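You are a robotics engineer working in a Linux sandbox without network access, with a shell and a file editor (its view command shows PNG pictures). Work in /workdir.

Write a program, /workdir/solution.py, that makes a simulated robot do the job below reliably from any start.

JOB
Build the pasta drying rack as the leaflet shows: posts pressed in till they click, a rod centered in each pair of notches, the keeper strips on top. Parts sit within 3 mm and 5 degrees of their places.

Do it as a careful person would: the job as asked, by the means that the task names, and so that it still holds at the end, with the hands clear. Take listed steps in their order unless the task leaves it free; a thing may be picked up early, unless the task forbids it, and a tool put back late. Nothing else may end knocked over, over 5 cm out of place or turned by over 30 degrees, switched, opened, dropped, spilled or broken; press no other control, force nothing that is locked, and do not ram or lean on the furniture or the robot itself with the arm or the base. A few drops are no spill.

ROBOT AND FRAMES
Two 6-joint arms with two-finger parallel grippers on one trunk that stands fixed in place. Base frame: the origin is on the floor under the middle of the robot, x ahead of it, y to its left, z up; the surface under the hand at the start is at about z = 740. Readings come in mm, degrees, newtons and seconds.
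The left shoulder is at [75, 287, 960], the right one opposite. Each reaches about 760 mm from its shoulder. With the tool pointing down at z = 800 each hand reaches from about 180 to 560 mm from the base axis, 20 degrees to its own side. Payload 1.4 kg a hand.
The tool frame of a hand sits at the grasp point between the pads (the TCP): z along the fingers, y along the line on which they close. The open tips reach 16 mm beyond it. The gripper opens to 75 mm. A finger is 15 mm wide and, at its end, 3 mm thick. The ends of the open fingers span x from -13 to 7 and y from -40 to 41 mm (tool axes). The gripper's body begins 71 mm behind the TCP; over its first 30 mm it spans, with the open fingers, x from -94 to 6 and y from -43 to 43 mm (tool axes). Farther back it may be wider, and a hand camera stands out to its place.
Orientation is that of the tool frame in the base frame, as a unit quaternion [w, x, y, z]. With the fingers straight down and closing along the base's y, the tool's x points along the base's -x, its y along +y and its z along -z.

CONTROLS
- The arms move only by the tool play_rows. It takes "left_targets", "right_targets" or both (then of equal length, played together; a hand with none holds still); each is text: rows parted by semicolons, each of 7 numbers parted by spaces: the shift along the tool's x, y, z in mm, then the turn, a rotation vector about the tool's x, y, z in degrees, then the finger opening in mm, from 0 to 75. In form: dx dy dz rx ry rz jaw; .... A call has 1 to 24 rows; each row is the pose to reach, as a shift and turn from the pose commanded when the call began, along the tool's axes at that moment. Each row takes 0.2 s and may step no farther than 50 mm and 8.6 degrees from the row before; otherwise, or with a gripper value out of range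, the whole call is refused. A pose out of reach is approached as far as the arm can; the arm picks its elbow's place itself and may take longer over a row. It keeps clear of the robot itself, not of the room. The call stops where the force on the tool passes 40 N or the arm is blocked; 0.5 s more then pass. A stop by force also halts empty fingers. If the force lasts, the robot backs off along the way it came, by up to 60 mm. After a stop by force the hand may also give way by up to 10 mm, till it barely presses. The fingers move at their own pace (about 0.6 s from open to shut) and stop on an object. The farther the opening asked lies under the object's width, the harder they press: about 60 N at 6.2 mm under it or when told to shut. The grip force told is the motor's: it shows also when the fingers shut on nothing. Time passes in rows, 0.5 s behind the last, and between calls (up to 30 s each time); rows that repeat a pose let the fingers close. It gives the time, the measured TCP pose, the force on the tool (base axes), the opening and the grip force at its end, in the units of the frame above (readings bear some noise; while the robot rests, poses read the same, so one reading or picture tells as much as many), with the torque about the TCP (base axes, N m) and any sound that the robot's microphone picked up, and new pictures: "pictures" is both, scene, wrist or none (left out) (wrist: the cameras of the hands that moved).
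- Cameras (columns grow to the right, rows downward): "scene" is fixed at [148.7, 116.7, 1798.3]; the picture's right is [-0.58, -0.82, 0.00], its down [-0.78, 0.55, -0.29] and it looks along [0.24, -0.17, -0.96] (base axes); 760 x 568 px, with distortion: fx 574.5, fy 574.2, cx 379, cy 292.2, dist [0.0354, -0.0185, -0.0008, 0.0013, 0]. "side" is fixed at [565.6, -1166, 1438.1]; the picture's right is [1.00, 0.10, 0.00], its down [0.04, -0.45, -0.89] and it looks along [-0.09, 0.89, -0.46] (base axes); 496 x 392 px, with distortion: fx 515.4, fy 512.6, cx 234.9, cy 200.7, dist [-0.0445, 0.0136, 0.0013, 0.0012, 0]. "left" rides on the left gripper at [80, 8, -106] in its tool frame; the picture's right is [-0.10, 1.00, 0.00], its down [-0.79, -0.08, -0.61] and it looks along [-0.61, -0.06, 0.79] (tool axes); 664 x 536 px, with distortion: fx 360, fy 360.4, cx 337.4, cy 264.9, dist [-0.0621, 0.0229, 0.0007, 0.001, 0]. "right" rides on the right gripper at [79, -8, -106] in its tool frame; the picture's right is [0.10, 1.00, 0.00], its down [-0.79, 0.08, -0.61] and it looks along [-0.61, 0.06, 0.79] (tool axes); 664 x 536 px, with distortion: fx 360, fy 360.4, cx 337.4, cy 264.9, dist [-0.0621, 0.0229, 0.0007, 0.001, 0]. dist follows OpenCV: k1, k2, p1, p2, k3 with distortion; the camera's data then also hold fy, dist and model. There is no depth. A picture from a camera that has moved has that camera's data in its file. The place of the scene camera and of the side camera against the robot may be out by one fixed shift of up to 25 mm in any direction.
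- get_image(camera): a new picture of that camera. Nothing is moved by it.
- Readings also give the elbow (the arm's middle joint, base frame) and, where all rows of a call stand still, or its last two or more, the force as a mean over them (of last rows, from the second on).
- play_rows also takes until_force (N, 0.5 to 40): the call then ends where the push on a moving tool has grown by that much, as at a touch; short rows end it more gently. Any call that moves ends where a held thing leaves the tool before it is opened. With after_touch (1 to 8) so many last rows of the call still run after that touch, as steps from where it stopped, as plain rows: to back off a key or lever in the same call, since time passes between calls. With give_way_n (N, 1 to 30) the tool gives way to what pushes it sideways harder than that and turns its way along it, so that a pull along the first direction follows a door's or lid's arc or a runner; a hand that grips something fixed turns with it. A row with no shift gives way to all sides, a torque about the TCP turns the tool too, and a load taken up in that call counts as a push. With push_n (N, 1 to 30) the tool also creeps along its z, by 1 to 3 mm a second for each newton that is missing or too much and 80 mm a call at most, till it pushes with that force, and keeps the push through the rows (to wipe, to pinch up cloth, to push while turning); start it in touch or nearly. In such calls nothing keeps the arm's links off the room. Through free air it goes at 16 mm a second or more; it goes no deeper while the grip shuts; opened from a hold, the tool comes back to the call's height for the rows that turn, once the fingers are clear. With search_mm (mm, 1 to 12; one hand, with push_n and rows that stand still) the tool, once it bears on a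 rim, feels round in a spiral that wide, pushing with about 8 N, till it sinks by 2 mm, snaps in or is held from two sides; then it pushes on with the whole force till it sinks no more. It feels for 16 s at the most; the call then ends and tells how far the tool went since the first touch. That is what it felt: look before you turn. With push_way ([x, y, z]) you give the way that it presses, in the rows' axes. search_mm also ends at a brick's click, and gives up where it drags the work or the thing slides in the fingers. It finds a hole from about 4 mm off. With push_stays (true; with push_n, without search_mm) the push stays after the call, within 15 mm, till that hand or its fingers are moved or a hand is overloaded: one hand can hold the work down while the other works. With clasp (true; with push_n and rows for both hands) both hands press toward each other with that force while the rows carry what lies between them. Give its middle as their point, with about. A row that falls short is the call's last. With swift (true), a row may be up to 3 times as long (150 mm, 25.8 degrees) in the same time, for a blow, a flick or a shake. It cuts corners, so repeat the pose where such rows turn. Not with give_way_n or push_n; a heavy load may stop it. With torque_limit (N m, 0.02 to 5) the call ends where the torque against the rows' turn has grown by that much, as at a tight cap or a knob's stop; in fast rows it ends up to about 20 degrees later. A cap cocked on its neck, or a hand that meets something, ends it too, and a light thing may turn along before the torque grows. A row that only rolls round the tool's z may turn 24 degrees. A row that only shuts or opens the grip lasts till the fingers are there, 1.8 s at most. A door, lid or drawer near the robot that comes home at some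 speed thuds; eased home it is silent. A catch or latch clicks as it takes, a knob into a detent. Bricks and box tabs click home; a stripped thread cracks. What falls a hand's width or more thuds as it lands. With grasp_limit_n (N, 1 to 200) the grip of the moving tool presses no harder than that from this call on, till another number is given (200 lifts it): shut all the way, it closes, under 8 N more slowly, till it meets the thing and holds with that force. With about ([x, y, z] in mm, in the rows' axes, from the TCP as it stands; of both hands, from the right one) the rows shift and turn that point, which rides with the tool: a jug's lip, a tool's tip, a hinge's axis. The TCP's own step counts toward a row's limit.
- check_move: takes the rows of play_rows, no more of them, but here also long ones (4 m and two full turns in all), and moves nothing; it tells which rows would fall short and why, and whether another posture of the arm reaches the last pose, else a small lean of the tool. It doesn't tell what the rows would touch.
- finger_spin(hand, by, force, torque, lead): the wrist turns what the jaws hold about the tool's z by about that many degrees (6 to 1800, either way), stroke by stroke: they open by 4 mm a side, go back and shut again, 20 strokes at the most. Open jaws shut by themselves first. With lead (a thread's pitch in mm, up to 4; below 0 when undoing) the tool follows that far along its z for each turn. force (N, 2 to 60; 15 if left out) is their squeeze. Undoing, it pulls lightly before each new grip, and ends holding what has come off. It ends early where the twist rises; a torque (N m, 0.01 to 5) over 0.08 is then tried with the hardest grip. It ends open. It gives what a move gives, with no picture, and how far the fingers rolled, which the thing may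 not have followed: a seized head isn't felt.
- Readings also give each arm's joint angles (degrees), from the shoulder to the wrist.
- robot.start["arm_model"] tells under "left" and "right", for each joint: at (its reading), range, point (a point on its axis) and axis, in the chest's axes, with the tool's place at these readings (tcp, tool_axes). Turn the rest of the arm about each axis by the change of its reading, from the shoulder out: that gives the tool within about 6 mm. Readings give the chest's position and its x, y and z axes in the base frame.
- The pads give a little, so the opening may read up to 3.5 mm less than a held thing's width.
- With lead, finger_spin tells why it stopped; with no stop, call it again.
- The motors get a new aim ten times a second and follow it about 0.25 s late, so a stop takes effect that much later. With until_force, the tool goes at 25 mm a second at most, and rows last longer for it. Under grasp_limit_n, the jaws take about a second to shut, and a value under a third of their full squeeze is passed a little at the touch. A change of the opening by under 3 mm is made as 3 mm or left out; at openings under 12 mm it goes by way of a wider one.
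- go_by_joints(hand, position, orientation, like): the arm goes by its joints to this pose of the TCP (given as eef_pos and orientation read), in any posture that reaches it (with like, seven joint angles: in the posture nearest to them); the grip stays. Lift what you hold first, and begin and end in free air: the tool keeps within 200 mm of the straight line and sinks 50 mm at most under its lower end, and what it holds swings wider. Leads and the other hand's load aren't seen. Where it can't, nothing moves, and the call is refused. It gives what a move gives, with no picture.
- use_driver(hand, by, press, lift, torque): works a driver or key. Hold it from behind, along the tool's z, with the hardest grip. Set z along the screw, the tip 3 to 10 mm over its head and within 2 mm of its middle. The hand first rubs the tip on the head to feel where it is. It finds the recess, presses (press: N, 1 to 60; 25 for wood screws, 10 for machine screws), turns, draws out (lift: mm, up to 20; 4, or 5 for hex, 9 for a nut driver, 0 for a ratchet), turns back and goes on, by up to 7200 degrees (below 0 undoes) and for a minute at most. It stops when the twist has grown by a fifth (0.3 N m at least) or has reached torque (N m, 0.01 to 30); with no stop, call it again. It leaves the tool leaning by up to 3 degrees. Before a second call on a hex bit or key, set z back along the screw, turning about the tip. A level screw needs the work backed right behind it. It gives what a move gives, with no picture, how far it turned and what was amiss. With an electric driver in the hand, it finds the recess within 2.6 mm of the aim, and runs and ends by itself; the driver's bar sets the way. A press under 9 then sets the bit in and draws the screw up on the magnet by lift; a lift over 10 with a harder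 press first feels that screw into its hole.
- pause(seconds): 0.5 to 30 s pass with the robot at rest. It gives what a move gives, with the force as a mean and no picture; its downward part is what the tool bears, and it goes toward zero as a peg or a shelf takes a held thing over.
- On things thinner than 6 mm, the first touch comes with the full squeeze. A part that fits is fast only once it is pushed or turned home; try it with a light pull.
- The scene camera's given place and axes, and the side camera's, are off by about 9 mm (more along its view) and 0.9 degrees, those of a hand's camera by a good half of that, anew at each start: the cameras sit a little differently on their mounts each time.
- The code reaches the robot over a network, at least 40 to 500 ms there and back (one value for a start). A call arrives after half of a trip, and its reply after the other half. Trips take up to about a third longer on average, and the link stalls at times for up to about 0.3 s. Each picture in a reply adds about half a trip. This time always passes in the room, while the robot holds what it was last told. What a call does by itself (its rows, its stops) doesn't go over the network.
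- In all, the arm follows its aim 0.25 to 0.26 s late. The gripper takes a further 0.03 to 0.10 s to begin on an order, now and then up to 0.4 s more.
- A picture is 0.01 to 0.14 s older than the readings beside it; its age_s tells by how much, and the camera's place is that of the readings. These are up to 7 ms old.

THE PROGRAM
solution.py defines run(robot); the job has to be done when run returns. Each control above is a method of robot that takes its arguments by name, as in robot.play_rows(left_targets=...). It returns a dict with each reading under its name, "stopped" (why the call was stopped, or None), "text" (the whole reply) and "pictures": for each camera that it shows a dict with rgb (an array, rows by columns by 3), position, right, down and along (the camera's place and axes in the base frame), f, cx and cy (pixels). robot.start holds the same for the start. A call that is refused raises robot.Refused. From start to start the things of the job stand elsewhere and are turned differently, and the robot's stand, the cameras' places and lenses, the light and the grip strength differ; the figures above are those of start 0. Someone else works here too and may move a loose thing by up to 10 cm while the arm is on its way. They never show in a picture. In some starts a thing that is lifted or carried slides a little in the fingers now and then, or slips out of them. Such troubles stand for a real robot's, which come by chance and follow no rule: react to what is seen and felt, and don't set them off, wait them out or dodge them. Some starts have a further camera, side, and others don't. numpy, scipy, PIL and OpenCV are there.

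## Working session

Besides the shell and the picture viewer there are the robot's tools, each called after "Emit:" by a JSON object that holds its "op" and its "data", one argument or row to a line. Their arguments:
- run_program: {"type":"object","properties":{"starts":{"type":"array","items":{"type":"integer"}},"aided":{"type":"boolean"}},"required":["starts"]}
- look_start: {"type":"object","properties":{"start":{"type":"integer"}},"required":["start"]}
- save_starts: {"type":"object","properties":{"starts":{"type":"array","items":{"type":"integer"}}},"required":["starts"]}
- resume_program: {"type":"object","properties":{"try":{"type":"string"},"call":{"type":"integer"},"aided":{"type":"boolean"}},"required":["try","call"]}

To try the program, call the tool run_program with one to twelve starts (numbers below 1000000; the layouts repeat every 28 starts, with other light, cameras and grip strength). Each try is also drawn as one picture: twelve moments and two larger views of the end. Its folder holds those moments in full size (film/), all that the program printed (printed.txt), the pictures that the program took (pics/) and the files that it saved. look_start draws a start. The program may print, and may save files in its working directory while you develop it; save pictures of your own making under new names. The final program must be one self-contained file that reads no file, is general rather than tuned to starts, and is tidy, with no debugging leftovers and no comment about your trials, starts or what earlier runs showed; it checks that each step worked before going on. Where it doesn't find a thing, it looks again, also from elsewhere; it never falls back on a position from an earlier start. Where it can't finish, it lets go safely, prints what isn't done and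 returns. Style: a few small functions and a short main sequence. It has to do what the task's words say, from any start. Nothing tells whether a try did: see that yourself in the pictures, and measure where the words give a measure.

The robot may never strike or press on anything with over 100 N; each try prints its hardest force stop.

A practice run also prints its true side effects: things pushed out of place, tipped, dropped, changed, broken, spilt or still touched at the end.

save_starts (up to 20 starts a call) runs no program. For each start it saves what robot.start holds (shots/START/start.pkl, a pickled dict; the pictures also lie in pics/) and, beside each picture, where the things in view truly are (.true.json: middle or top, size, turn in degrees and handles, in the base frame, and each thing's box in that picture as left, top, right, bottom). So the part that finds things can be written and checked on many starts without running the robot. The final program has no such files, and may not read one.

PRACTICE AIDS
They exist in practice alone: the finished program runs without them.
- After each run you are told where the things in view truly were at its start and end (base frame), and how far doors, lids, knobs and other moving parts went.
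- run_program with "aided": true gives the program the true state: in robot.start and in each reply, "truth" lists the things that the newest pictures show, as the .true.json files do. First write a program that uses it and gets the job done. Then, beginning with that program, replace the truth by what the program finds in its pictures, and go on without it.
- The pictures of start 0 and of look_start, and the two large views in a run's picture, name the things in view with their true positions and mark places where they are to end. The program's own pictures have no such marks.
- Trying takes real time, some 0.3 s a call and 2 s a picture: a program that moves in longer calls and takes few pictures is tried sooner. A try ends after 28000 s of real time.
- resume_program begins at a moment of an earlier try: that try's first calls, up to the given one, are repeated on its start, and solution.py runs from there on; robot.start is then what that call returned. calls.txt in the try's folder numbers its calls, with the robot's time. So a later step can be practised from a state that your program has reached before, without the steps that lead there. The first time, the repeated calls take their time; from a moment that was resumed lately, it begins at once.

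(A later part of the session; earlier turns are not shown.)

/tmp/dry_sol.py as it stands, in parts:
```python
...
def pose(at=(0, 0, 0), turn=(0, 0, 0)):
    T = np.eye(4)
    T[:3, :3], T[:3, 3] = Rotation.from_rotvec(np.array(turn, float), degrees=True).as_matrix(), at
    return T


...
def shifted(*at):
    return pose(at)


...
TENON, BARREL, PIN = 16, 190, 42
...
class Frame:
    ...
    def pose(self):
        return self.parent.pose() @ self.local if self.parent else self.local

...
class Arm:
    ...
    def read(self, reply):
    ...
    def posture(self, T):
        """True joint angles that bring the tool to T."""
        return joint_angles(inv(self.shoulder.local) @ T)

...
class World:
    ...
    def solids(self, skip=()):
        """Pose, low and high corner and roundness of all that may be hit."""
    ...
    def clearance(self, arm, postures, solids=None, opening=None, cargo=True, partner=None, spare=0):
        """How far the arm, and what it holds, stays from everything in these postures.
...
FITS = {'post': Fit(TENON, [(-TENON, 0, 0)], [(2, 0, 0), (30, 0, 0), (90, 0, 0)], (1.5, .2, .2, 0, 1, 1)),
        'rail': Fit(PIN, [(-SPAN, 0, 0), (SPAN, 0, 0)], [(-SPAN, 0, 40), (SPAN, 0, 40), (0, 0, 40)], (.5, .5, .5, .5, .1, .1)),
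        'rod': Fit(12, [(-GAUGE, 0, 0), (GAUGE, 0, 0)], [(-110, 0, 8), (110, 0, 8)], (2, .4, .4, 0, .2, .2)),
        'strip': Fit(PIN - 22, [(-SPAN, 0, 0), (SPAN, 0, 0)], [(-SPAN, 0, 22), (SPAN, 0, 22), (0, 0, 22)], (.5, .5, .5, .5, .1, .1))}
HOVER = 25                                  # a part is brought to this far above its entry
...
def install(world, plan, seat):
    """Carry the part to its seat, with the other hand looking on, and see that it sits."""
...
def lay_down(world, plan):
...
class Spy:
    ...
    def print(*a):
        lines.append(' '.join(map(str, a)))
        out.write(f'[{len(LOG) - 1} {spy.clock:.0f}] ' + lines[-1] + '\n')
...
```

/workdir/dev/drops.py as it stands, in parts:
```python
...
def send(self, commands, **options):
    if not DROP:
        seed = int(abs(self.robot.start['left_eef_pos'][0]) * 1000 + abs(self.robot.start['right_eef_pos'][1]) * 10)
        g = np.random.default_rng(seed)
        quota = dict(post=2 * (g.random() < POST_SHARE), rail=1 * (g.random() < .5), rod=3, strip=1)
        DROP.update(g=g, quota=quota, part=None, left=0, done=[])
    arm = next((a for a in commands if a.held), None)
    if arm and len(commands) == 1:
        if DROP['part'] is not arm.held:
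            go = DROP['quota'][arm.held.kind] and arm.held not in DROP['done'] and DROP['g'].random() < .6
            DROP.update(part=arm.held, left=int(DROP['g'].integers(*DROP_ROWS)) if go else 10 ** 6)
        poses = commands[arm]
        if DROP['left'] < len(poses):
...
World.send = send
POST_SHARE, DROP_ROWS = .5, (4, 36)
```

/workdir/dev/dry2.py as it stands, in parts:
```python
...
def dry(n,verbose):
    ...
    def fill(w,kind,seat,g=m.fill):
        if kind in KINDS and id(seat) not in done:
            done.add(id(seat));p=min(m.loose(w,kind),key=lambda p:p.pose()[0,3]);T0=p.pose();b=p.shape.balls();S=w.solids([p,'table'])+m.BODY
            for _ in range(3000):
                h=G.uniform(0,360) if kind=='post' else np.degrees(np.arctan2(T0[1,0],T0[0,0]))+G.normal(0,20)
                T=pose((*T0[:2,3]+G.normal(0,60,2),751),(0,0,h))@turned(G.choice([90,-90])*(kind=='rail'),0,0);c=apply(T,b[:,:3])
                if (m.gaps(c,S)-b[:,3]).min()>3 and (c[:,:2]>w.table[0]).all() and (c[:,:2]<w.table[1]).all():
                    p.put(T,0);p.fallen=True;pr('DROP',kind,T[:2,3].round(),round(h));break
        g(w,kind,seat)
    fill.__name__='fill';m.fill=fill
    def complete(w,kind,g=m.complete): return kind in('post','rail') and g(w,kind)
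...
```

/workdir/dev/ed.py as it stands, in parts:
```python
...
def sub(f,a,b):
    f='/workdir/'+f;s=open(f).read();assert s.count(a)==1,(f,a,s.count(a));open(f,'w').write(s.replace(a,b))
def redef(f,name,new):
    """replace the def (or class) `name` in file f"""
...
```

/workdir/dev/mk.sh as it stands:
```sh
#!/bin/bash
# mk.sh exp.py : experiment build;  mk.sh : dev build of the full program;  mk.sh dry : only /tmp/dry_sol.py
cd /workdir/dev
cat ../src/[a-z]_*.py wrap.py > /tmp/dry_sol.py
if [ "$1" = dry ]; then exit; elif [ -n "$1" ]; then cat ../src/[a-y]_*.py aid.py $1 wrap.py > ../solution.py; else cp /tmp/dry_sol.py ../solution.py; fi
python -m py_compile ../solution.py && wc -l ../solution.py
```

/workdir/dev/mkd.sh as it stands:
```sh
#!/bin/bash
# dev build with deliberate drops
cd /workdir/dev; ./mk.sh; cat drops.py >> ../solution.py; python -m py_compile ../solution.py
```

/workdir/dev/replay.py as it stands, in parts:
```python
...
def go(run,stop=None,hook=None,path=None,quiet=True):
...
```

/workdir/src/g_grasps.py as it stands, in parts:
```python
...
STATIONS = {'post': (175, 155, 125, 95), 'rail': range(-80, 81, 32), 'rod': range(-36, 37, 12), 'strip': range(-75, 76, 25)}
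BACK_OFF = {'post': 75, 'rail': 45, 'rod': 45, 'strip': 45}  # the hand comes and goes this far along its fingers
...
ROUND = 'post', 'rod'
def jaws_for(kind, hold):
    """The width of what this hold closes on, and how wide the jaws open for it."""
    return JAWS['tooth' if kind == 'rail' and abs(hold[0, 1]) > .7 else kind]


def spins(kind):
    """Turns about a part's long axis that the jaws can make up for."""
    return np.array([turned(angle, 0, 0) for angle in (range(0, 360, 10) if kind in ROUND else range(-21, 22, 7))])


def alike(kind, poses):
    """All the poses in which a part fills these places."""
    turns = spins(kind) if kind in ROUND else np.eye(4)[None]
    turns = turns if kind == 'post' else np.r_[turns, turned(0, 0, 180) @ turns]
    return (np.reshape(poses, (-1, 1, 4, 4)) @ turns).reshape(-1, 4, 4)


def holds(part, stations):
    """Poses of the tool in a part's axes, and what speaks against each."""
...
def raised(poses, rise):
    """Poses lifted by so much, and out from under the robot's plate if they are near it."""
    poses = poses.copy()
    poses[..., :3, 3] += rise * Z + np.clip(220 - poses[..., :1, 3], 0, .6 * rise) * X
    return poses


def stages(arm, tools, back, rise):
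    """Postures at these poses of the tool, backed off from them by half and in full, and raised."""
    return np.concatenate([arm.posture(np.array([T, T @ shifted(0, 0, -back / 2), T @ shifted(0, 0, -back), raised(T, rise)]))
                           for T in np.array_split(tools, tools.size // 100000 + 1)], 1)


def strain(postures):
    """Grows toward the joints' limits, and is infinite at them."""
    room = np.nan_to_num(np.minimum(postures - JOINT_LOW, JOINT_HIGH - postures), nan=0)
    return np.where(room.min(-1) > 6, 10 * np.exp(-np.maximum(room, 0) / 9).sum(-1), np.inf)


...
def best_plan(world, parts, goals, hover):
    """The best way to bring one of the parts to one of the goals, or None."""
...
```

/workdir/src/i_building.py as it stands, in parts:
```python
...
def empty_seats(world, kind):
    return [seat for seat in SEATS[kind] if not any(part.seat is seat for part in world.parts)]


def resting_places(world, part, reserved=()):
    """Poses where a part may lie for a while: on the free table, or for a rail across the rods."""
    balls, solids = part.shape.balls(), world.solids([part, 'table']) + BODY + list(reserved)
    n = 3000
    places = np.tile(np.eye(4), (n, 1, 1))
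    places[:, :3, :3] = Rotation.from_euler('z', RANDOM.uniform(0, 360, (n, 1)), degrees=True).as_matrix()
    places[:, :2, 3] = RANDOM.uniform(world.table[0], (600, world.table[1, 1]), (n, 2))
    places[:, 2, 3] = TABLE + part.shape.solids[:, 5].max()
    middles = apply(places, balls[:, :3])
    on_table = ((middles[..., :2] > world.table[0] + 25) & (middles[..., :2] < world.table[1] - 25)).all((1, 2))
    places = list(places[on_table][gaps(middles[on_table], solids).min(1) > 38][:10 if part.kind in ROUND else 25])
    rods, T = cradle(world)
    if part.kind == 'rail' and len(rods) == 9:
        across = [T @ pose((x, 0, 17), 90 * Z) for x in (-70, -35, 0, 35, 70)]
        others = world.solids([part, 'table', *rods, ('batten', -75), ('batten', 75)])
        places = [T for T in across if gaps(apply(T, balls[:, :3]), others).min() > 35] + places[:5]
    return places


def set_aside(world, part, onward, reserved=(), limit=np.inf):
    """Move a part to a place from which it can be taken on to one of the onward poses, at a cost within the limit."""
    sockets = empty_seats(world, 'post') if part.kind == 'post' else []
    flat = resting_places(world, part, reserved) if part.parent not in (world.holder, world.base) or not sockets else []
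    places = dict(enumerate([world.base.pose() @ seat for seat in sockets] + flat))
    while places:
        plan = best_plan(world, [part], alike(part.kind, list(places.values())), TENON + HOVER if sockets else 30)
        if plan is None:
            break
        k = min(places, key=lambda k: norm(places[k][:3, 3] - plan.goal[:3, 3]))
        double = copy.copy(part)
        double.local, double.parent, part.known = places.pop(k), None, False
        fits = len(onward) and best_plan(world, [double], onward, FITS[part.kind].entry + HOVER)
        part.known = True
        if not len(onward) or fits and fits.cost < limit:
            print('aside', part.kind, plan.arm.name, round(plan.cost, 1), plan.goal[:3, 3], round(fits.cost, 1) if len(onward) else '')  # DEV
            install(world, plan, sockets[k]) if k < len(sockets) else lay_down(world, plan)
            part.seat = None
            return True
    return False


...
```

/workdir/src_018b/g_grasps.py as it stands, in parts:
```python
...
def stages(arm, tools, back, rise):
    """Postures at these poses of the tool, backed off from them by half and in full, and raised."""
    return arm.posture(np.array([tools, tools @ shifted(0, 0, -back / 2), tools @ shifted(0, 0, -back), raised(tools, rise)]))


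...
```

```bash
cd /workdir/dev; export PYTHONPATH=$PYTHONPATH:/workdir/dev OMP_NUM_THREADS=1 OPENBLAS_NUM_THREADS=1
python - <<'E'
from ed import *
sub('src/g_grasps.py','''    return np.concatenate([arm.posture(np.array([T, T @ shifted(0, 0, -back / 2), T @ shifted(0, 0, -back), raised(T, rise)]))
                           for T in np.array_split(tools, tools.size // 100000 + 1)], 1)''','''    return arm.posture(np.array([tools, tools @ shifted(0, 0, -back / 2), tools @ shifted(0, 0, -back), raised(tools, rise)]))''')
sub('src/i_building.py',"> 38][:10 if part.kind in ROUND else 25])","> 38][:40])")
sub('src/i_building.py',"> 35] + places[:5]","> 35] + places")
redef('src/i_building.py','set_aside','''
def onward_cost(world, part, place, goals):
    """What it would take to bring the part from this place to one of the goals."""
    double = copy.copy(part)
    double.local, double.parent, part.known = place, None, False
    plan = best_plan(world, [double], goals, FITS[part.kind].entry + HOVER)
    part.known = True
    return plan.cost if plan else np.inf


def set_aside(world, part, onward, reserved=(), limit=np.inf):
    """Move a part to a place from which it can be taken on to one of the onward poses, at a cost within the limit."""
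    sockets = empty_seats(world, 'post') if part.kind == 'post' else []
    flat = [] if sockets and part.parent in (world.holder, world.base) else resting_places(world, part, reserved)
    options = []
    for k, place in enumerate([world.base.pose() @ seat for seat in sockets] + flat):
        cost = onward_cost(world, part, place, onward) if len(onward) else 0
        plan = cost < limit and best_plan(world, [part], alike(part.kind, place), TENON + HOVER if sockets else 30)
        if plan:
            options.append((plan.cost + cost, k, plan))
        if len(options) == 8:
            break
    if options:
        total, k, plan = min(options)
        print('aside', part.kind, plan.arm.name, round(plan.cost, 1), plan.goal[:3, 3], round(total - plan.cost, 1), plan.hold[:3, 3], plan.hold[:3, 2])  # DEV
        install(world, plan, sockets[k]) if k < len(sockets) else lay_down(world, plan)
        part.seat = None
    return bool(options)
''')
s=open('dry2.py').read()
s=s.replace("        g(w,kind,seat)\n","""        try: g(w,kind,seat)
        except m.Trouble:
            if os.environ.get('WHY'):
                p=[p for p in w.parts if p.fallen][0];tools,c=m.holds(p,m.STATIONS[p.kind])
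                for arm in w.arms.values():
                    P=m.stages(arm,p.pose()@m.spins(p.kind)@tools[:,None],m.BACK_OFF[p.kind],45);st=m.strain(P).max(0);ok=np.argwhere(np.isfinite(st));print(arm.name,len(ok),'reachable');R=[]
                    for h,k in ok[G.permutation(len(ok))[:600]]:
                        arm.opening=arm.width=m.jaws_for(p.kind,tools[h])[1];room=w.clearance(arm,P[:,h,k],w.solids([p]),arm.opening,False,m.NO_BALLS);R.append(((room-[1.5,3,6,6]).min(),h,k,(room-[1.5,3,6,6]).argmin()))
                    p.known=False
                    for r,h,k,s in sorted(R)[::-1][:6]: print(round(r,1),s,tools[h][:3,3],tools[h][:3,2],k,P[s,h,k].round(),why.why(m,w,arm,P[s,h,k]))
                    p.known=True
                sys.exit()
            raise
""")
open('dry2.py','w').write(s)
E
./mk.sh dry
(for n in 1 3 5 9 15; do KINDS=post timeout 200 python dry2.py $n; done > /tmp/d2.txt 2>&1 &)
for n in 12 14 10 6; do WHY=1 KINDS=rail timeout 100 python dry2.py $n -v | grep -v "^fill\|^press\|^pull\|^berth" | cut -c1-200; done; cut -c1-400 /tmp/d2.txt
```

```text
aside rail left 0.4 [497.6  472.36 751.  ] 1.6 [18.5   0.    9.33] [-0.26  0.   -0.97]
aside rail left 0.3 [448.62 229.53 775.  ] 1.6 [17.58  0.    8.95] [-0.17  0.   -0.98]
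DROP rail [545.  66.] -122
left 0 reachable
right 17 reachable
-35.1 0 [89.79  0.    8.21] [-0.77  0.   -0.64] 6 [ 15.  78. -28.   8.  74.  17.] post5:-34(6) base0:-24(45) table:-13(32)
-35.7 3 [90.75  0.    7.53] [-0.82  0.   -0.57] 5 [ 14.  70. -12. -24.  76.  45.] post5:-30(7) base0:6(45) post2:12(2)
-36.7 3 [90.75  0.    7.53] [-0.82  0.   -0.57] 6 [ 15.  67. -11. -13.  72.  31.] post5:-31(7) base0:6(45) post2:22(2)
-36.9 3 [92.46  0.    5.81] [-0.91  0.   -0.42] 3 [ 14.  78.  -4. -74.  69.  90.] post5:-31(8) base0:-7(10) post2:-5(2)
-37.0 0 [89.79  0.    8.21] [-0.77  0.   -0.64] 5 [ 14.  81. -29.   0.  79.  27.] post5:-36(6) base0:-24(45) table:-19(32)
-37.1 3 [91.65  0.    6.73] [-0.87  0.   -0.5 ] 3 [ 14.  80. -10. -70.  74.  90.] post5:-31(7) post2:-6(2) base0:1(10)
aside rail right 0.6 [ 518.76 -316.89  751.  ] 2.2 [-19.48   0.     9.57] [ 0.34  0.   -0.94]
aside rail left 0.6 [429.78 429.93 775.  ] 3.4 [-15.26   0.     8.44] [-0.09  0.   -1.  ]
DROP rail [366. 369.] -177
left 259 reachable
-2.3 0 [80.    8.   18.69] [ 0.   -0.5  -0.87] 0 [ 45.  45.  26.  47. -28. -41.] rod18:-1(94) rod17:2(17) ('batten', -75):5(108)
-2.4 0 [80.   10.28 18.2 ] [ 0.   -0.64 -0.77] 1 [ 44.  43.  28.  44. -26. -43.] rod18:-1(94) rod17:6(113) ('batten', -75):7(105)
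-2.4 0 [80.   12.26 17.34] [ 0.   -0.77 -0.64] 2 [ 44.  41.  30.  42. -25. -45.] rod18:-1(94) ('batten', -75):8(105) table:9(54)
-2.4 0 [80.   13.86 16.17] [ 0.   -0.87 -0.5 ] 3 [ 43.  38.  32.  40. -23. -46.] rod18:-1(94) post2:4(45) table:8(54)
-2.5 0 [80.   13.86 16.17] [ 0.   -0.87 -0.5 ] 4 [ 45.  45.  27.  45. -27. -42.] rod18:-1(96) rod17:4(113) ('batten', -75):4(105)
-2.5 0 [48.   13.86 16.17] [ 0.   -0.87 -0.5 ] 0 [ 30.  27.  38.  30.  -8. -63.] rod17:-1(93) rod18:2(56) post2:6(45)
right 0 reachable
aside rail right 0.9 [ 551.4  -333.77  751.  ] 2.9 [-20.51   0.     9.68] [ 0.42  0.   -0.91]
aside rail left 0.6 [373.94 494.34 775.  ] 4.4 [-15.26   0.     8.44] [-0.09  0.   -1.  ]
DROP rail [389. 395.] -178
aside rail left 22.5 [511.58 149.85 751.  ] 6.8 [-80.   -10.28  18.2 ] [ 0.    0.64 -0.77]
DROP rail [518. 131.] -102
left 0 reachable
right 8 reachable
-28.1 2 [93.69  0.    3.67] [-0.97  0.   -0.26] 5 [ 15.  83. -17. -49.  77.  61.] table:-22(45) strip7:-19(17) strip9:-18(45)
-28.7 2 [93.16  0.    4.79] [-0.94  0.   -0.34] 5 [ 15.  83. -26. -25.  81.  46.] strip9:-23(45) table:-19(27) strip7:-19(22)
-28.8 2 [93.16  0.    4.79] [-0.94  0.   -0.34] 6 [ 15.  80. -24. -16.  79.  31.] strip9:-23(45) table:-21(45) strip7:-19(27)
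-30.0 2 [92.46  0.    5.81] [-0.91  0.   -0.42] 6 [ 15.  87. -49.  26.  80.   7.] strip9:-24(45) strip7:-19(32) table:-15(45)
-30.0 2 [93.69  0.    3.67] [-0.97  0.   -0.26] 6 [ 15.  79. -14. -43.  76.  48.] table:-24(45) strip7:-19(27) strip9:-17(45)
-31.4 1 [93.69  0.    3.67] [-0.97  0.   -0.26] 4 [ 17.  88. -24. -57.  75.  76.] strip9:-28(11) strip7:-24(16) table:-19(17)
aside rail left 0.3 [424.02 470.55 775.  ] 2.0 [16.74  0.    8.44] [-0.09  0.   -1.  ]
aside rail right 0.4 [ 437.48 -446.81  751.  ] 1.9 [-17.58   0.     8.95] [ 0.17  0.   -0.98]
DROP rail [412. 589.] -166
left 20 reachable
-26.5 2 [93.16  0.    4.79] [-0.94  0.   -0.34] 0 [ 80.  58.  36. -41. -81. -18.] table:-21(45) left:-19(20) own:19(0)
-35.1 3 [92.46  0.    5.81] [-0.91  0.   -0.42] 0 [ 72.  50.  35. -39. -78. -26.] left:-29(13) own:21(0) table:24(45)
-45.0 2 [80.   12.26 17.34] [ 0.   -0.77 -0.64] 0 [ 58.  55. -22.  70. -14. -45.] left:-39(11) own:48(0) table:54(54)
-45.0 2 [80.   13.86 16.17] [ 0.   -0.87 -0.5 ] 1 [ 57.  53. -18.  67. -12. -46.] left:-39(11) own:49(0) table:55(54)
-45.0 2 [80.   13.86 16.17] [ 0.   -0.87 -0.5 ] 0 [ 54.  46.  -9.  59.  -7. -50.] left:-39(12) own:49(0) body:57(0)
-45.0 2 [48.   12.26 17.34] [ 0.   -0.77 -0.64] 0 [ 55.  62. -35.  76. -14. -48.] left:-39(11) own:48(0) table:54(54)
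right 0 reachable
1 Not done: 4 posts to place, 2 rails to place, 9 rods to place, 2 strips to place, posts to press in cpu 93 sim 72  | 0 aside ['DROP post [ 210. -373.] 94', 'fill: no way to bring a post to its place', 'fill: no way to bring a post to its place', 'fill: no way to bring a post to its place', 'fill: no way to bring a post to its place', 'fill: no way to bring a post to its place', 'fill: no way to 
```

```bash
cd /workdir/dev; export PYTHONPATH=$PYTHONPATH:/workdir/dev OMP_NUM_THREADS=1 OPENBLAS_NUM_THREADS=1
cut -c1-330 /tmp/d2.txt; pkill -f dry2.py; mkdir -p /tmp/rp; cd /tmp/rp; cat > t.py <<'E'
import replay,sys
m,w,r=replay.go(sys.argv[1],int(sys.argv[2]),None,'/tmp/dry_sol.py',False)
E
timeout 250 python t.py 017_start53 100 | grep -v "peak\|  fit\|pale" | tail -40 | cut -c1-150
```

```text
1 Not done: 4 posts to place, 2 rails to place, 9 rods to place, 2 strips to place, posts to press in cpu 93 sim 72  | 0 aside ['DROP post [ 210. -373.] 94', 'fill: no way to bring a post to its place', 'fill: no way to bring a post to its place', 'fill: no way to bring a post to its place', 'fill: no way to bring a post to its 
  watch left 665 4.1
  calibrate [True] [-0.49 -0.83  0.46 -2.09 -0.09  1.26]
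  watch left 12 3.6
  calibrate [True, True] [-0.18 -0.69  0.61 -2.57 -0.51  1.52]
  watch left 750 3.6
  calibrate [True, True, True] [-0.02 -0.48  0.92 -2.67 -0.28  1.77]
  watch left 801 3.6
  calibrate [True, True, True, True] [-0.1  -0.13  0.73 -2.75 -0.16  1.77]
  watch left 372 3.6
DIVERGED at 17 get_image play_rows
```

```bash
cd /workdir/dev; sed -i 's/POST_SHARE, DROP_ROWS = .5, (4, 36)/POST_SHARE, DROP_ROWS = .7, (6, 16)/; s/rail=1 \* (g.random() < .5), rod=3/rail=2, rod=2/' drops.py; ./mkd.sh
```

```text
1936 ../solution.py
```

Emit:
{"op": "run_program", "data": {
  "starts": [40,41,45,55],
  "aided": true
}}

```text
start 40: the program ran to its end; ended at 3023 s after 1633 calls; force stops 0; side effects: pr holder tipped; picture: runs/019_start40/film.png
truly, at the start (base frame, mm): pasta rack base middle [471.0, -25.0, 753.0], turned -87.0 degrees; notched rail middle [334.0, -65.0, 751.0], turned -91.0 degrees; keeper strip middle [565.0, -274.0, 746.0], turned 1.0 degrees; notched rail middle [278.0, -60.0, 751.0], turned -92.0 degrees; keeper strip middle [455.0, -347.0, 746.0], turned 0.0 degrees; drying rod middle [300.0, 276.0, 758.0], turned -81.0 degrees; drying rod middle [335.0, 282.0, 758.0], turned -81.0 degrees; drying rod middle [369.0, 287.0, 758.0], turned -81.0 degrees; drying rod middle [404.0, 293.0, 758.0], turned -81.0 degrees; drying rod middle [436.0, 298.0, 758.0], turned -81.0 degrees; drying rod middle [473.0, 304.0, 758.0], turned -81.0 degrees; drying rod middle [507.0, 310.0, 758.0], turned -81.0 degrees; drying rod middle [539.0, 316.0, 758.0], turned -81.0 degrees; drying rod middle [576.0, 322.0, 758.0], turned -81.0 degrees; rack post middle [361.0, -417.0, 872.0], turned -104.0 degrees; rack post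 middle [429.0, -433.0, 872.0], turned -104.0 degrees
truly, at the end (base frame, mm): pasta rack base middle [346.0, -22.0, 753.0], turned -91.0 degrees; notched rail middle [447.0, 230.0, 775.0], turned 9.0 degrees; keeper strip middle [569.0, -238.0, 746.0], turned -6.0 degrees; notched rail middle [445.0, -490.0, 751.0], turned 138.0 degrees; keeper strip middle [468.0, -254.0, 746.0], turned -8.0 degrees; drying rod middle [300.0, 276.0, 758.0], turned -81.0 degrees; drying rod middle [335.0, 282.0, 758.0], turned -81.0 degrees; drying rod middle [369.0, 287.0, 758.0], turned -81.0 degrees; drying rod middle [404.0, 293.0, 758.0], turned -81.0 degrees; drying rod middle [436.0, 298.0, 758.0], turned -81.0 degrees; drying rod middle [473.0, 304.0, 758.0], turned -81.0 degrees; drying rod middle [507.0, 310.0, 758.0], turned -81.0 degrees; drying rod middle [539.0, 315.0, 758.0], turned -81.0 degrees; drying rod middle [577.0, 321.0, 758.0], turned -80.0 degrees; rack post middle [286.0, 139.0, 875.0], turned -135.0 degrees; rack post middle [503.0, 31.0, 751.0], turned 173.0 degrees
Not done: 1 posts to place, 2 rails to place, 9 rods to place, 2 strips to place, posts to press in | troubles 14 real 4365 cpu 652

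start 41: the program ran to its end; ended at 844 s after 456 calls; force stops 0; side effects: none; picture: runs/019_start41/film.png
truly, at the start (base frame, mm): pasta rack base middle [376.0, 157.0, 753.0], turned -93.0 degrees; notched rail middle [246.0, 160.0, 751.0], turned -90.0 degrees; keeper strip middle [406.0, -77.0, 746.0], turned -4.0 degrees; notched rail middle [173.0, 183.0, 751.0], turned 89.0 degrees; keeper strip middle [415.0, -134.0, 746.0], turned 2.0 degrees; drying rod middle [225.0, 531.0, 758.0], turned -101.0 degrees; drying rod middle [260.0, 524.0, 758.0], turned -101.0 degrees; drying rod middle [294.0, 518.0, 758.0], turned -101.0 degrees; drying rod middle [328.0, 511.0, 758.0], turned -101.0 degrees; drying rod middle [360.0, 504.0, 758.0], turned -101.0 degrees; drying rod middle [397.0, 497.0, 758.0], turned -101.0 degrees; drying rod middle [431.0, 490.0, 758.0], turned -101.0 degrees; drying rod middle [463.0, 484.0, 758.0], turned -101.0 degrees; drying rod middle [500.0, 477.0, 758.0], turned -101.0 degrees; rack post middle [325.0, -257.0, 872.0], turned -83.0 degrees; rack post middle [394.0, -249.0, 872.0], turned -83.0 degrees
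truly, at the end (base frame, mm): pasta rack base middle [376.0, 157.0, 753.0], turned -93.0 degrees; notched rail middle [271.0, 158.0, 751.0], turned -90.0 degrees; keeper strip middle [406.0, -77.0, 746.0], turned -4.0 degrees; notched rail middle [173.0, 183.0, 751.0], turned 89.0 degrees; keeper strip middle [415.0, -132.0, 746.0], turned 2.0 degrees; drying rod middle [225.0, 531.0, 758.0], turned -101.0 degrees; drying rod middle [260.0, 524.0, 758.0], turned -101.0 degrees; drying rod middle [294.0, 518.0, 758.0], turned -101.0 degrees; drying rod middle [328.0, 511.0, 758.0], turned -101.0 degrees; drying rod middle [360.0, 504.0, 758.0], turned -101.0 degrees; drying rod middle [397.0, 497.0, 758.0], turned -101.0 degrees; drying rod middle [431.0, 490.0, 758.0], turned -101.0 degrees; drying rod middle [463.0, 484.0, 758.0], turned -101.0 degrees; drying rod middle [500.0, 477.0, 758.0], turned -101.0 degrees; rack post middle [323.0, 320.0, 875.0], turned 23.0 degrees; rack post middle [306.0, 0.0, 875.0], turned -9.0 degrees
Not done: 2 rails to place, 9 rods to place, 2 strips to place | troubles 15 real 1296 cpu 216

start 45: the program ran to its end; ended at 967 s after 368 calls; force stops 0; side effects: none; picture: runs/019_start45/film.png
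truly, at the start (base frame, mm): pasta rack base middle [367.0, 15.0, 753.0], turned -92.0 degrees; notched rail middle [242.0, -16.0, 751.0], turned -88.0 degrees; keeper strip middle [439.0, -237.0, 746.0], turned 1.0 degrees; notched rail middle [177.0, 22.0, 751.0], turned -86.0 degrees; keeper strip middle [388.0, -289.0, 746.0], turned -1.0 degrees; drying rod middle [206.0, 377.0, 758.0], turned -97.0 degrees; drying rod middle [241.0, 372.0, 758.0], turned -97.0 degrees; drying rod middle [275.0, 367.0, 758.0], turned -97.0 degrees; drying rod middle [310.0, 363.0, 758.0], turned -97.0 degrees; drying rod middle [342.0, 359.0, 758.0], turned -97.0 degrees; drying rod middle [379.0, 354.0, 758.0], turned -97.0 degrees; drying rod middle [414.0, 349.0, 758.0], turned -97.0 degrees; drying rod middle [446.0, 345.0, 758.0], turned -97.0 degrees; drying rod middle [483.0, 340.0, 758.0], turned -97.0 degrees; rack post middle [283.0, -374.0, 872.0], turned -86.0 degrees; rack post middle [353.0, -369.0, 872.0], turned -86.0 degrees
truly, at the end (base frame, mm): pasta rack base middle [367.0, 14.0, 753.0], turned -92.0 degrees; notched rail middle [429.0, 13.0, 968.0], turned -92.0 degrees; keeper strip middle [439.0, -237.0, 746.0], turned 1.0 degrees; notched rail middle [199.0, 42.0, 751.0], turned -85.0 degrees; keeper strip middle [388.0, -289.0, 746.0], turned -1.0 degrees; drying rod middle [206.0, 377.0, 758.0], turned -97.0 degrees; drying rod middle [241.0, 372.0, 758.0], turned -97.0 degrees; drying rod middle [275.0, 367.0, 758.0], turned -97.0 degrees; drying rod middle [310.0, 363.0, 758.0], turned -97.0 degrees; drying rod middle [342.0, 359.0, 758.0], turned -97.0 degrees; drying rod middle [379.0, 354.0, 758.0], turned -97.0 degrees; drying rod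 middle [414.0, 349.0, 758.0], turned -97.0 degrees; drying rod middle [446.0, 345.0, 758.0], turned -97.0 degrees; drying rod middle [483.0, 340.0, 758.0], turned -97.0 degrees; rack post middle [423.0, -148.0, 875.0], turned -50.0 degrees; rack post middle [435.0, 172.0, 875.0], turned -24.0 degrees
Not done: 1 rails to place, 9 rods to place, 2 strips to place | troubles 8 real 1421 cpu 290

start 55: the program ran to its end; ended at 794 s after 336 calls; force stops 0; side effects: none; picture: runs/019_start55/film.png
truly, at the start (base frame, mm): pasta rack base middle [481.0, 24.0, 753.0], turned -92.0 degrees; notched rail middle [350.0, 53.0, 751.0], turned -91.0 degrees; keeper strip middle [495.0, -232.0, 746.0], turned 0.0 degrees; notched rail middle [302.0, 28.0, 751.0], turned -91.0 degrees; keeper strip middle [457.0, -281.0, 746.0], turned 3.0 degrees; drying rod middle [312.0, 360.0, 758.0], turned -91.0 degrees; drying rod middle [347.0, 359.0, 758.0], turned -91.0 degrees; drying rod middle [382.0, 358.0, 758.0], turned -91.0 degrees; drying rod middle [417.0, 358.0, 758.0], turned -91.0 degrees; drying rod middle [450.0, 357.0, 758.0], turned -91.0 degrees; drying rod middle [487.0, 357.0, 758.0], turned -91.0 degrees; drying rod middle [522.0, 356.0, 758.0], turned -91.0 degrees; drying rod middle [555.0, 356.0, 758.0], turned -91.0 degrees; drying rod middle [592.0, 355.0, 758.0], turned -91.0 degrees; rack post middle [428.0, -443.0, 872.0], turned -69.0 degrees; rack post middle [493.0, -417.0, 872.0], turned -69.0 degrees
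truly, at the end (base frame, mm): pasta rack base middle [481.0, 24.0, 753.0], turned -92.0 degrees; notched rail middle [348.0, 52.0, 751.0], turned -91.0 degrees; keeper strip middle [495.0, -232.0, 746.0], turned 0.0 degrees; notched rail middle [302.0, 28.0, 751.0], turned -91.0 degrees; keeper strip middle [457.0, -281.0, 746.0], turned 3.0 degrees; drying rod middle [312.0, 360.0, 758.0], turned -91.0 degrees; drying rod middle [347.0, 359.0, 758.0], turned -91.0 degrees; drying rod middle [382.0, 358.0, 758.0], turned -91.0 degrees; drying rod middle [417.0, 358.0, 758.0], turned -91.0 degrees; drying rod middle [450.0, 357.0, 758.0], turned -91.0 degrees; drying rod middle [487.0, 357.0, 758.0], turned -91.0 degrees; drying rod middle [522.0, 356.0, 758.0], turned -91.0 degrees; drying rod middle [555.0, 356.0, 758.0], turned -91.0 degrees; drying rod middle [592.0, 355.0, 758.0], turned -91.0 degrees; rack post middle [428.0, -442.0, 872.0], turned -68.0 degrees; rack post middle [493.0, -417.0, 872.0], turned -69.0 degrees
Not done: 4 posts to place, 2 rails to place, 9 rods to place, 2 strips to place, posts to press in | troubles 6 real 1348 cpu 234
```

```bash
cd /workdir/runs; for s in 41 45 55; do echo "=== $s"; grep -v "^\[[0-9]* [0-9]*\]  " 019_start$s/dev.txt | cut -c1-150 | head -48; done
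```

```text
=== 41
[34 92] fill post [160.  62.] left 3.3 [175.   0.   0.] [-0.57  0.   -0.82] t 91.6
[45 111] DROPPED post [ 314.58 -260.36  809.24]
[46 112] fill: still in the hand
[46 112] fill post [160.  62.] left 0.5 [178.43  -0.    -0.93] [-0.57 -0.   -0.82] t 111.9
[64 134] fill post [-160.   62.] right 1.0 [175.   0.   0.] [-0.87  0.   -0.5 ] t 134.3
[77 158] DROPPED post [ 414.81 -126.89  861.62]
[78 160] fill: a part has slipped out
[85 182] aside post right 1.5 [ 518.29 -314.61  751.  ] 3.2 [173.42   0.     8.95] [ 0.17  0.   -0.98]
[108 256] fill post [-160.   62.] right 1.1 [175.   0.   0.] [-0.87  0.   -0.5 ] t 256.0
[225 411] fill: a post does not go in
[225 411] fill post [-160.   62.] right 0.2 [171.44   0.12   2.03] [-0.55 -0.   -0.84] t 411.1
[276 487] press left 11.5 45.54232432243038 [-0.97 -0.13 -0.22]
[296 528] press right 14.0 32.93172193654882 [-0.94 -0.17 -0.3 ]
[311 554] berth [362.63 153.17] [362.63 153.17] 85.95242841486493 85.95242841486493 1.5399724321385313 1.5399724321385313 [ 140. -439.  827.  755.]
[311 554] fill post [160. -62.] right 6.4 [175.   0.   0.] [-0.17  0.   -0.98] t 553.7
[342 595] fill post [-160.  -62.] right 2.8 [130.58   0.     9.66] [-0.5   0.   -0.87] t 595.0
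[395 687] press right 17.0 26.976537875311145 [-0.91 -0.32 -0.27]
[416 725] press left 14.4 32.10406155612164 [-0.91 -0.14 -0.4 ]
[430 750] fill rail [  0. -62.] right 7.4 [-88.77   0.     8.77] [ 0.71  0.   -0.71] t 749.5
[433 757] fill: a move ended early: out of reach
[433 757] fill rail [  0. -62.] right 9.0 [-88.77   0.     8.77] [ 0.71  0.   -0.71] t 757.1
[443 773] DROPPED rail [235.2  159.14 795.15]
[444 774] fill: a part has slipped out
[454 807] fill: no way to bring a rail to its place
[454 807] fill: no way to bring a rail to its place
[454 807] fill: no way to bring a rail to its place
[454 807] fill: no way to bring a rail to its place
[454 807] fill: no way to bring a rail to its place
[454 807] fill: no way to bring a rail to its place
[454 807] fill: no way to bring a rail to its place
[454 807] fill: no way to bring a rail to its place
[454 807] fill: no way to bring a rail to its place
[454 807] fill: no way to bring a rail to its place
[456 844] Not done: 2 rails to place, 9 rods to place, 2 strips to place
=== 45
[30 96] fill post [160.  62.] right 1.7 [175.   0.   0.] [-0.77  0.   -0.64] t 96.5
[43 125] DROPPED post [ 460.29 -268.66  844.09]
[44 126] fill: a part has slipped out
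[50 145] fill post [160.  62.] right 4.6 [162.72   0.     9.2 ] [-0.64  0.   -0.77] t 145.4
[80 212] fill post [-160.   62.] right 1.1 [175.   0.   0.] [-0.87  0.   -0.5 ] t 212.0
[125 316] press left 11.8 45.48636175866 [-0.97 -0.25  0.04]
[145 366] press right 11.4 42.55960976812512 [-0.94  0.06 -0.34]
[159 397] berth [372.35  14.53] [372.35  14.53] 87.59710926964144 87.59710926964144 2.6397194734439102 2.6397194734439102 [ 140. -589.  839.  611.]
[159 397] fill post [160. -62.] right 2.8 [175.   0.   0.] [-0.64  0.   -0.77] t 396.9
[171 425] DROPPED post [ 405.52 -331.44  832.4 ]
[172 427] fill: a part has slipped out
[179 448] fill post [160. -62.] right 0.6 [127.5    0.     9.33] [-0.26  0.   -0.97] t 448.0
[217 524] fill post [-160.  -62.] right 1.3 [175.   0.   0.] [-0.87  0.   -0.5 ] t 524.1
[263 619] press right 14.8 31.444426216552532 [-0.94  0.   -0.34]
[283 666] press left 14.2 32.647410839647236 [-0.94 -0.34  0.06]
[298 696] fill rail [  0. -62.] left 4.6 [-8.28  0.    9.2 ] [-0.64  0.   -0.77] t 695.9
[329 754] aside rail left 12.7 [359.51 428.05 775.08] 2.2 [16.   -2.78 18.37] [ 0.    0.17 -0.98]
[334 781] fill: a rail is not where it was
[344 839] aside rail right 14.7 [ 479.43 -485.38  751.  ] 2.7 [-48.    0.   17.5] [ 0. -0. -1.]
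[359 907] DROPPED rail [213.4   33.75 946.44]
[360 908] fill: a part has slipped out
[366 927] fill: no way to bring a rail to its place
[366 927] fill: no way to bring a rail to its place
[366 927] fill: no way to bring a rail to its place
[366 927] fill: no way to bring a rail to its place
[368 967] Not done: 1 rails to place, 9 rods to place, 2 strips to place
=== 55
[29 87] fill post [160.  62.] right 2.6 [175.   0.   0.] [-0.64  0.   -0.77] t 87.1
[43 116] DROPPED post [ 568.63 -264.85  833.99]
[44 117] fill: a part has slipped out
[73 201] fill post [160.  62.] right 2.7 [175.   0.   0.] [-0.57  0.   -0.82] t 200.9
[86 229] DROPPED post [ 642.19 -321.16  822.32]
[87 231] fill: still in the hand
[118 318] fill post [160.  62.] right 0.2 [174.7    0.02  -1.26] [-0.57 -0.   -0.82] t 317.5
[250 587] fill: a post does not go in
[256 600] fill post [160.  62.] right 0.0 [220.35  -4.91 103.59] [-0.4  -0.1  -0.91] t 600.1
[330 771] fill: a post does not go in
[330 771] fill: no way to bring a post to its place
[330 771] fill: no way to bring a post to its place
[336 794] Not done: 4 posts to place, 2 rails to place, 9 rods to place, 2 strips to place, posts to press in
```

```bash
cd /workdir/runs; grep -v "^\[[0-9]* [0-9]*\]  " 019_start40/dev.txt | cut -c1-150 | head -60; grep -h "examined\|realigned" 019_*/dev.txt | cut -c1-130 | head -60
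```

```text
[31 84] fill post [160.  62.] right 1.7 [175.   0.   0.] [-0.77  0.   -0.64] t 84.1
[42 105] DROPPED post [ 434.71 -441.72  808.71]
[43 106] fill: a part has slipped out
[79 213] fill post [160.  62.] right 6.1 [132.72   0.     9.2 ] [-0.64  0.   -0.77] t 213.2
[83 224] fill: a post is not where it was
[95 290] fill post [160.  62.] right 2.0 [126.58   0.     8.95] [-0.17  0.   -0.98] t 290.2
[128 346] fill post [-160.   62.] right 2.2 [128.48   0.     9.57] [-0.34  0.   -0.94] t 345.7
[177 441] press left 15.1 32.93783533606706 [-0.94 -0.32  0.12]
[198 482] press right 13.7 33.61922106224212 [-0.94 -0.22 -0.26]
[231 564] berth [476.65 -19.32] [350.   -29.32] 93.66032383702714 88.66032390190145 5.706172166046443 25.323175964653736 [ 245. -646.  941.  551.]
[231 564] aside rail left 0.4 [453.48 235.43 775.02] 1.7 [18.5   0.    9.33] [-0.26  0.   -0.97]
[252 605] aside rail right 0.3 [ 453.43 -485.42  751.  ] 1.7 [-17.58   0.     8.95] [ 0.17  0.   -0.98]
[274 649] pull [(np.float64(5.6), array([70.,  0.,  0.]), array([-0.57,  0.  ,  0.82])), (np.float64(4.0), array([50.,  0.,  0.]), array([-0.57,  0.53
[295 692] bring_base_near: missed a post
[328 786] berth [477.89 -18.24] [350.   -28.24] 93.67669768364479 88.67669778770166 5.741391050421406 25.58296721926349 [ 245. -646.  941.  551.]
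[328 786] aside rail left 0.3 [454.7  236.31 775.03] 1.7 [17.58  0.    8.95] [-0.17  0.   -0.98]
[340 812] DROPPED rail [457.73 235.99 810.5 ]
[341 813] bring_base_near: a part has slipped out
[402 963] berth [477.5  -17.42] [350.   -27.42] 93.74439265446647 88.7443927225121 5.734497111357404 25.52195211683253 [ 245. -646.  941.  551.]
[402 963] aside rail left 0.3 [454.24 237.   775.04] 1.7 [17.58  0.    8.95] [-0.17  0.   -0.98]
[422 993] pull [(np.float64(5.6), array([70.,  0.,  0.]), array([-0.57,  0.  ,  0.82])), (np.float64(5.1), array([50.,  0.,  0.]), array([-0.57,  0.53
[443 1034] bring_base_near: missed a post
[491 1185] berth [477.6  -17.75] [350.   -17.75] 93.81940625905226 88.81940627919184 7.8564496797588985 26.378804620026973 [ 245. -646.  941.  551.]
[491 1185] aside rail left 0.3 [454.24 236.58 775.04] 1.7 [17.58  0.    8.95] [-0.17  0.   -0.98]
[510 1217] pull [(np.float64(5.8), array([70.,  0.,  0.]), array([-0.57,  0.  ,  0.82])), (np.float64(6.2), array([50.,  0.,  0.]), array([-0.57,  0.5
[531 1259] bring_base_near: missed a post
[534 1268] berth [477.72 -17.62] [350.   -17.62] 93.8456996038428 88.84569963131581 7.885451989241406 26.411269319565033 [ 245. -646.  941.  551.]
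[534 1268] aside rail left 0.3 [454.36 236.67 775.04] 1.7 [17.58  0.    8.95] [-0.17  0.   -0.98]
[543 1286] bring_base_near: a move ended early: stopped in row 7 (left hand): the held thing left the tool; the commanded pose is now the measured one
[550 1321] berth [477.88 -17.23] [350.   -17.23] 93.84770891824216 88.84770895028099 7.89025910876504 26.453972321884226 [ 245. -646.  941.  551.]
[550 1321] aside rail left 0.3 [454.52 237.05 775.04] 1.7 [17.58  0.    8.95] [-0.17  0.   -0.98]
[570 1351] pull [(np.float64(5.9), array([70.,  0.,  0.]), array([-0.57,  0.  ,  0.82])), (np.float64(7.6), array([50.,  0.,  0.]), array([-0.57,  0.5
[605 1402] pulled [ 1.72 -1.82  0.03 -0.02 -0.    0.63]
[605 1402] fill post [160. -62.] right 1.8 [97.5   0.    9.33] [-0.26  0.   -0.97] t 1401.9
[620 1436] DROPPED post [ 584.97 -237.28  840.51]
[621 1437] fill: a part has slipped out
[633 1504] aside post right 1.0 [ 480.21 -110.96  751.  ] 2.1 [120.49   0.     9.68] [ 0.42  0.   -0.91]
[654 1568] fill post [160. -62.] left 2.0 [130.58   0.     9.66] [-0.5   0.   -0.87] t 1567.5
[683 1615] fill post [-160.  -62.] right 2.4 [129.51   0.     9.68] [-0.42  0.   -0.91] t 1614.8
[837 1833] fill: a post does not go in
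[837 1833] fill post [-160.  -62.] right 2.1 [129.32   0.02   9.15] [-0.32  0.   -0.95] t 1832.7
[983 2030] fill: a post does not go in
[983 2030] aside post right 0.3 [485.01  35.07 751.  ] 2.5 [127.55   0.09  11.02] [-0.12  0.   -0.99]
[996 2075] fill post [-160.  -62.] right 2.4 [130.58   0.     9.66] [-0.5   0.   -0.87] t 2074.8
[1151 2296] fill: a post does not go in
[1151 2296] fill post [-160.  -62.] right 1.9 [123.81   0.09  13.04] [-0.32  0.   -0.95] t 2296.0
[1287 2478] fill: a post does not go in
[1287 2478] aside post right 0.1 [ 454.55 -595.3   751.  ] 2.0 [121.31   0.1   13.52] [-0.13  0.   -0.99]
[1298 2516] fill post [-160.  -62.] right 2.0 [129.51   0.     9.68] [-0.42  0.   -0.91] t 2516.5
[1455 2736] fill: a post does not go in
[1455 2736] aside post right 0.2 [490.88  87.23 751.  ] 2.0 [128.68   0.08  10.49] [-0.26  0.   -0.97]
[1468 2776] fill post [-160.  -62.] right 2.0 [130.58   0.     9.66] [-0.5   0.   -0.87] t 2776.0
[1620 2989] fill: a post does not go in
[1620 2989] aside post right 0.2 [506.14 141.91 751.  ] 0.0 [126.03   0.05  10.76] [-0.36  0.   -0.93]
[1633 3023] Not done: 1 posts to place, 2 rails to place, 9 rods to place, 2 strips to place, posts to press in
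[49 120]   examined post True 0 0 [ 572.91 -468.69  762.08] [0.   0.02 1.  ] [ 0.97 -0.24  0.  ]
[51 130]   examined post True 118 116 [ 365.79 -535.24  749.83] [-0.97  0.23 -0.  ] [-0.  0.  1.]
[53 144]   examined post False 113 26 [ 608.46 -436.08  761.43] [-0.98  0.19 -0.01] [-0.01  0.    1.  ]
[89 247]   examined post True 120 118 [ 365.03 -532.97  751.94] [-0.97  0.23 -0.01] [-0.01  0.    1.  ]
[91 260]   realigned 24 0
[91 260]   examined post True 113 110 [ 585.53 -396.34  774.11] [ 0.17  0.98 -0.08] [0.01 0.08 1.  ]
[93 273]   realigned 36 4
[93 273]   realigned -44 23
[93 273]   realigned 36 5
[93 273]   realigned -44 23
[93 273]   examined post True 117 100 [ 434.42 -348.29  763.49] [0.19 0.98 0.09] [-0.03 -0.09  1.  ]
[95 290]   realigned 8 2
[95 290]   realigned -28 20
[95 290]   realigned -28 20
[95 290]   examined post True 107 104 [ 517.65 -384.03  773.93] [ 0.2   0.98 -0.  ] [-0.  0.  1.]
[301 711]   examined post False 105 46 [ 332.82 -266.    739.61] [ 0.98 -0.2   0.06] [-0.06  0.01  1.  ]
[303 724]   realigned 16 18
[303 724]   realigned -36 39
[303 724]   realigned 16 18
[303 724]   realigned -44 36
[303 724]   examined post True 128 117 [ 582.62 -282.26  771.89] [ 0.11  0.99 -0.11] [0.02 0.11 0.99]
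[347 831]   examined rail True 269 254 [452.1  235.22 774.57] [-0.99 -0.16 -0.01] [-0.01  0.    1.  ]
[449 1051]   examined strip False 99 42 [ 483.11 -256.31  791.64] [ 0.98 -0.18  0.02] [-0.18 -0.98 -0.02]
[451 1063]   examined strip False 50 4 [ 429.01 -288.96  758.14] [ 0.98 -0.18 -0.  ] [-0.18 -0.98 -0.03]
[453 1072]   examined strip False 10 0 [ 472.87 -258.36  748.71] [ 0.99 -0.14  0.01] [-0.02 -0.03  1.  ]
[487 1162]   examined strip False 19 6 [ 481.51 -232.29  751.27] [ 0.99 -0.09 -0.07] [-0.1  -0.98 -0.19]
[489 1174]   examined strip False 52 2 [ 429.07 -290.36  754.49] [ 0.98 -0.18  0.01] [-0.18 -0.98 -0.01]
[491 1185]   examined strip True 0 0 [ 471.18 -258.5   747.58] [ 0.99 -0.14  0.01] [-0.01 -0.02  1.  ]
[548 1299]   examined rail True 280 266 [453.63 237.88 774.56] [-0.99 -0.15 -0.  ] [-0. -0.  1.]
[610 1418]   realigned 24 8
[610 1418]   realigned 24 48
[627 1458]   realigned 24 15
[627 1458]   realigned -28 64
[627 1458]   realigned 24 15
[627 1458]   realigned -28 65
[627 1458]   examined post True 165 163 [ 580.16 -228.73  763.18] [ 0.11  0.99 -0.06] [0.   0.06 1.  ]
[629 1475]   realigned 24 1
[629 1475]   examined strip False 185 102 [ 587.47 -152.38  759.35] [-0.11 -0.99  0.06] [-0.14 -0.05 -0.99]
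[631 1491]   examined strip True 109 57 [ 472.83 -243.06  760.14] [ 0.99 -0.13  0.06] [-0.13 -0.99 -0.11]
[633 1504]   examined strip True 44 41 [ 474.22 -248.09  745.56] [ 0.99 -0.13 -0.  ] [0. 0. 1.]
[85 182]   realigned -12 22
[85 182]   realigned -12 22
[85 182]   examined post True 201 178 [ 364.44 -205.33  750.71] [-0.99 -0.13  0.  ] [0. 0. 1.]
[454 807]   examined rail True 216 216 [259.42 156.9  751.25] [0.02 1.   0.  ] [ 1.   -0.02  0.03]
[50 145]   realigned -12 10
[50 145]   realigned -12 10
[50 145]   examined post True 113 109 [ 688.82 -244.59  751.2 ] [-0.65  0.76  0.  ] [ 0. -0.  1.]
[179 448]   examined post True 198 187 [ 391.04 -325.42  770.18] [0.31 0.95 0.05] [-0.01 -0.05  1.  ]
[341 812]   examined rail False 218 24 [180.9   23.25 751.39] [-0.06  1.    0.  ] [ 0.02 -0.    1.  ]
[344 839]   examined rail True 306 303 [180.38  23.04 750.47] [-0.06  1.   -0.  ] [0. 0. 1.]
[366 927]   examined rail True 243 228 [202.37  42.79 751.05] [-0.08  1.    0.  ] [-1.   -0.08 -0.  ]
[132 348]   realigned -12 0
[143 371]   realigned -20 1
[143 371]   realigned -16 2
[143 371]   realigned -24 1
[204 493]   realigned 16 0
[222 527]   realigned 4 0
[222 527]   realigned -4 3
[256 600]   examined post True 0 0 [ 167.84 -494.73  759.49] [ 0.3  -0.95 -0.03] [ 0.01 -0.03  1.  ]
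[262 623]   realigned -100 2
```

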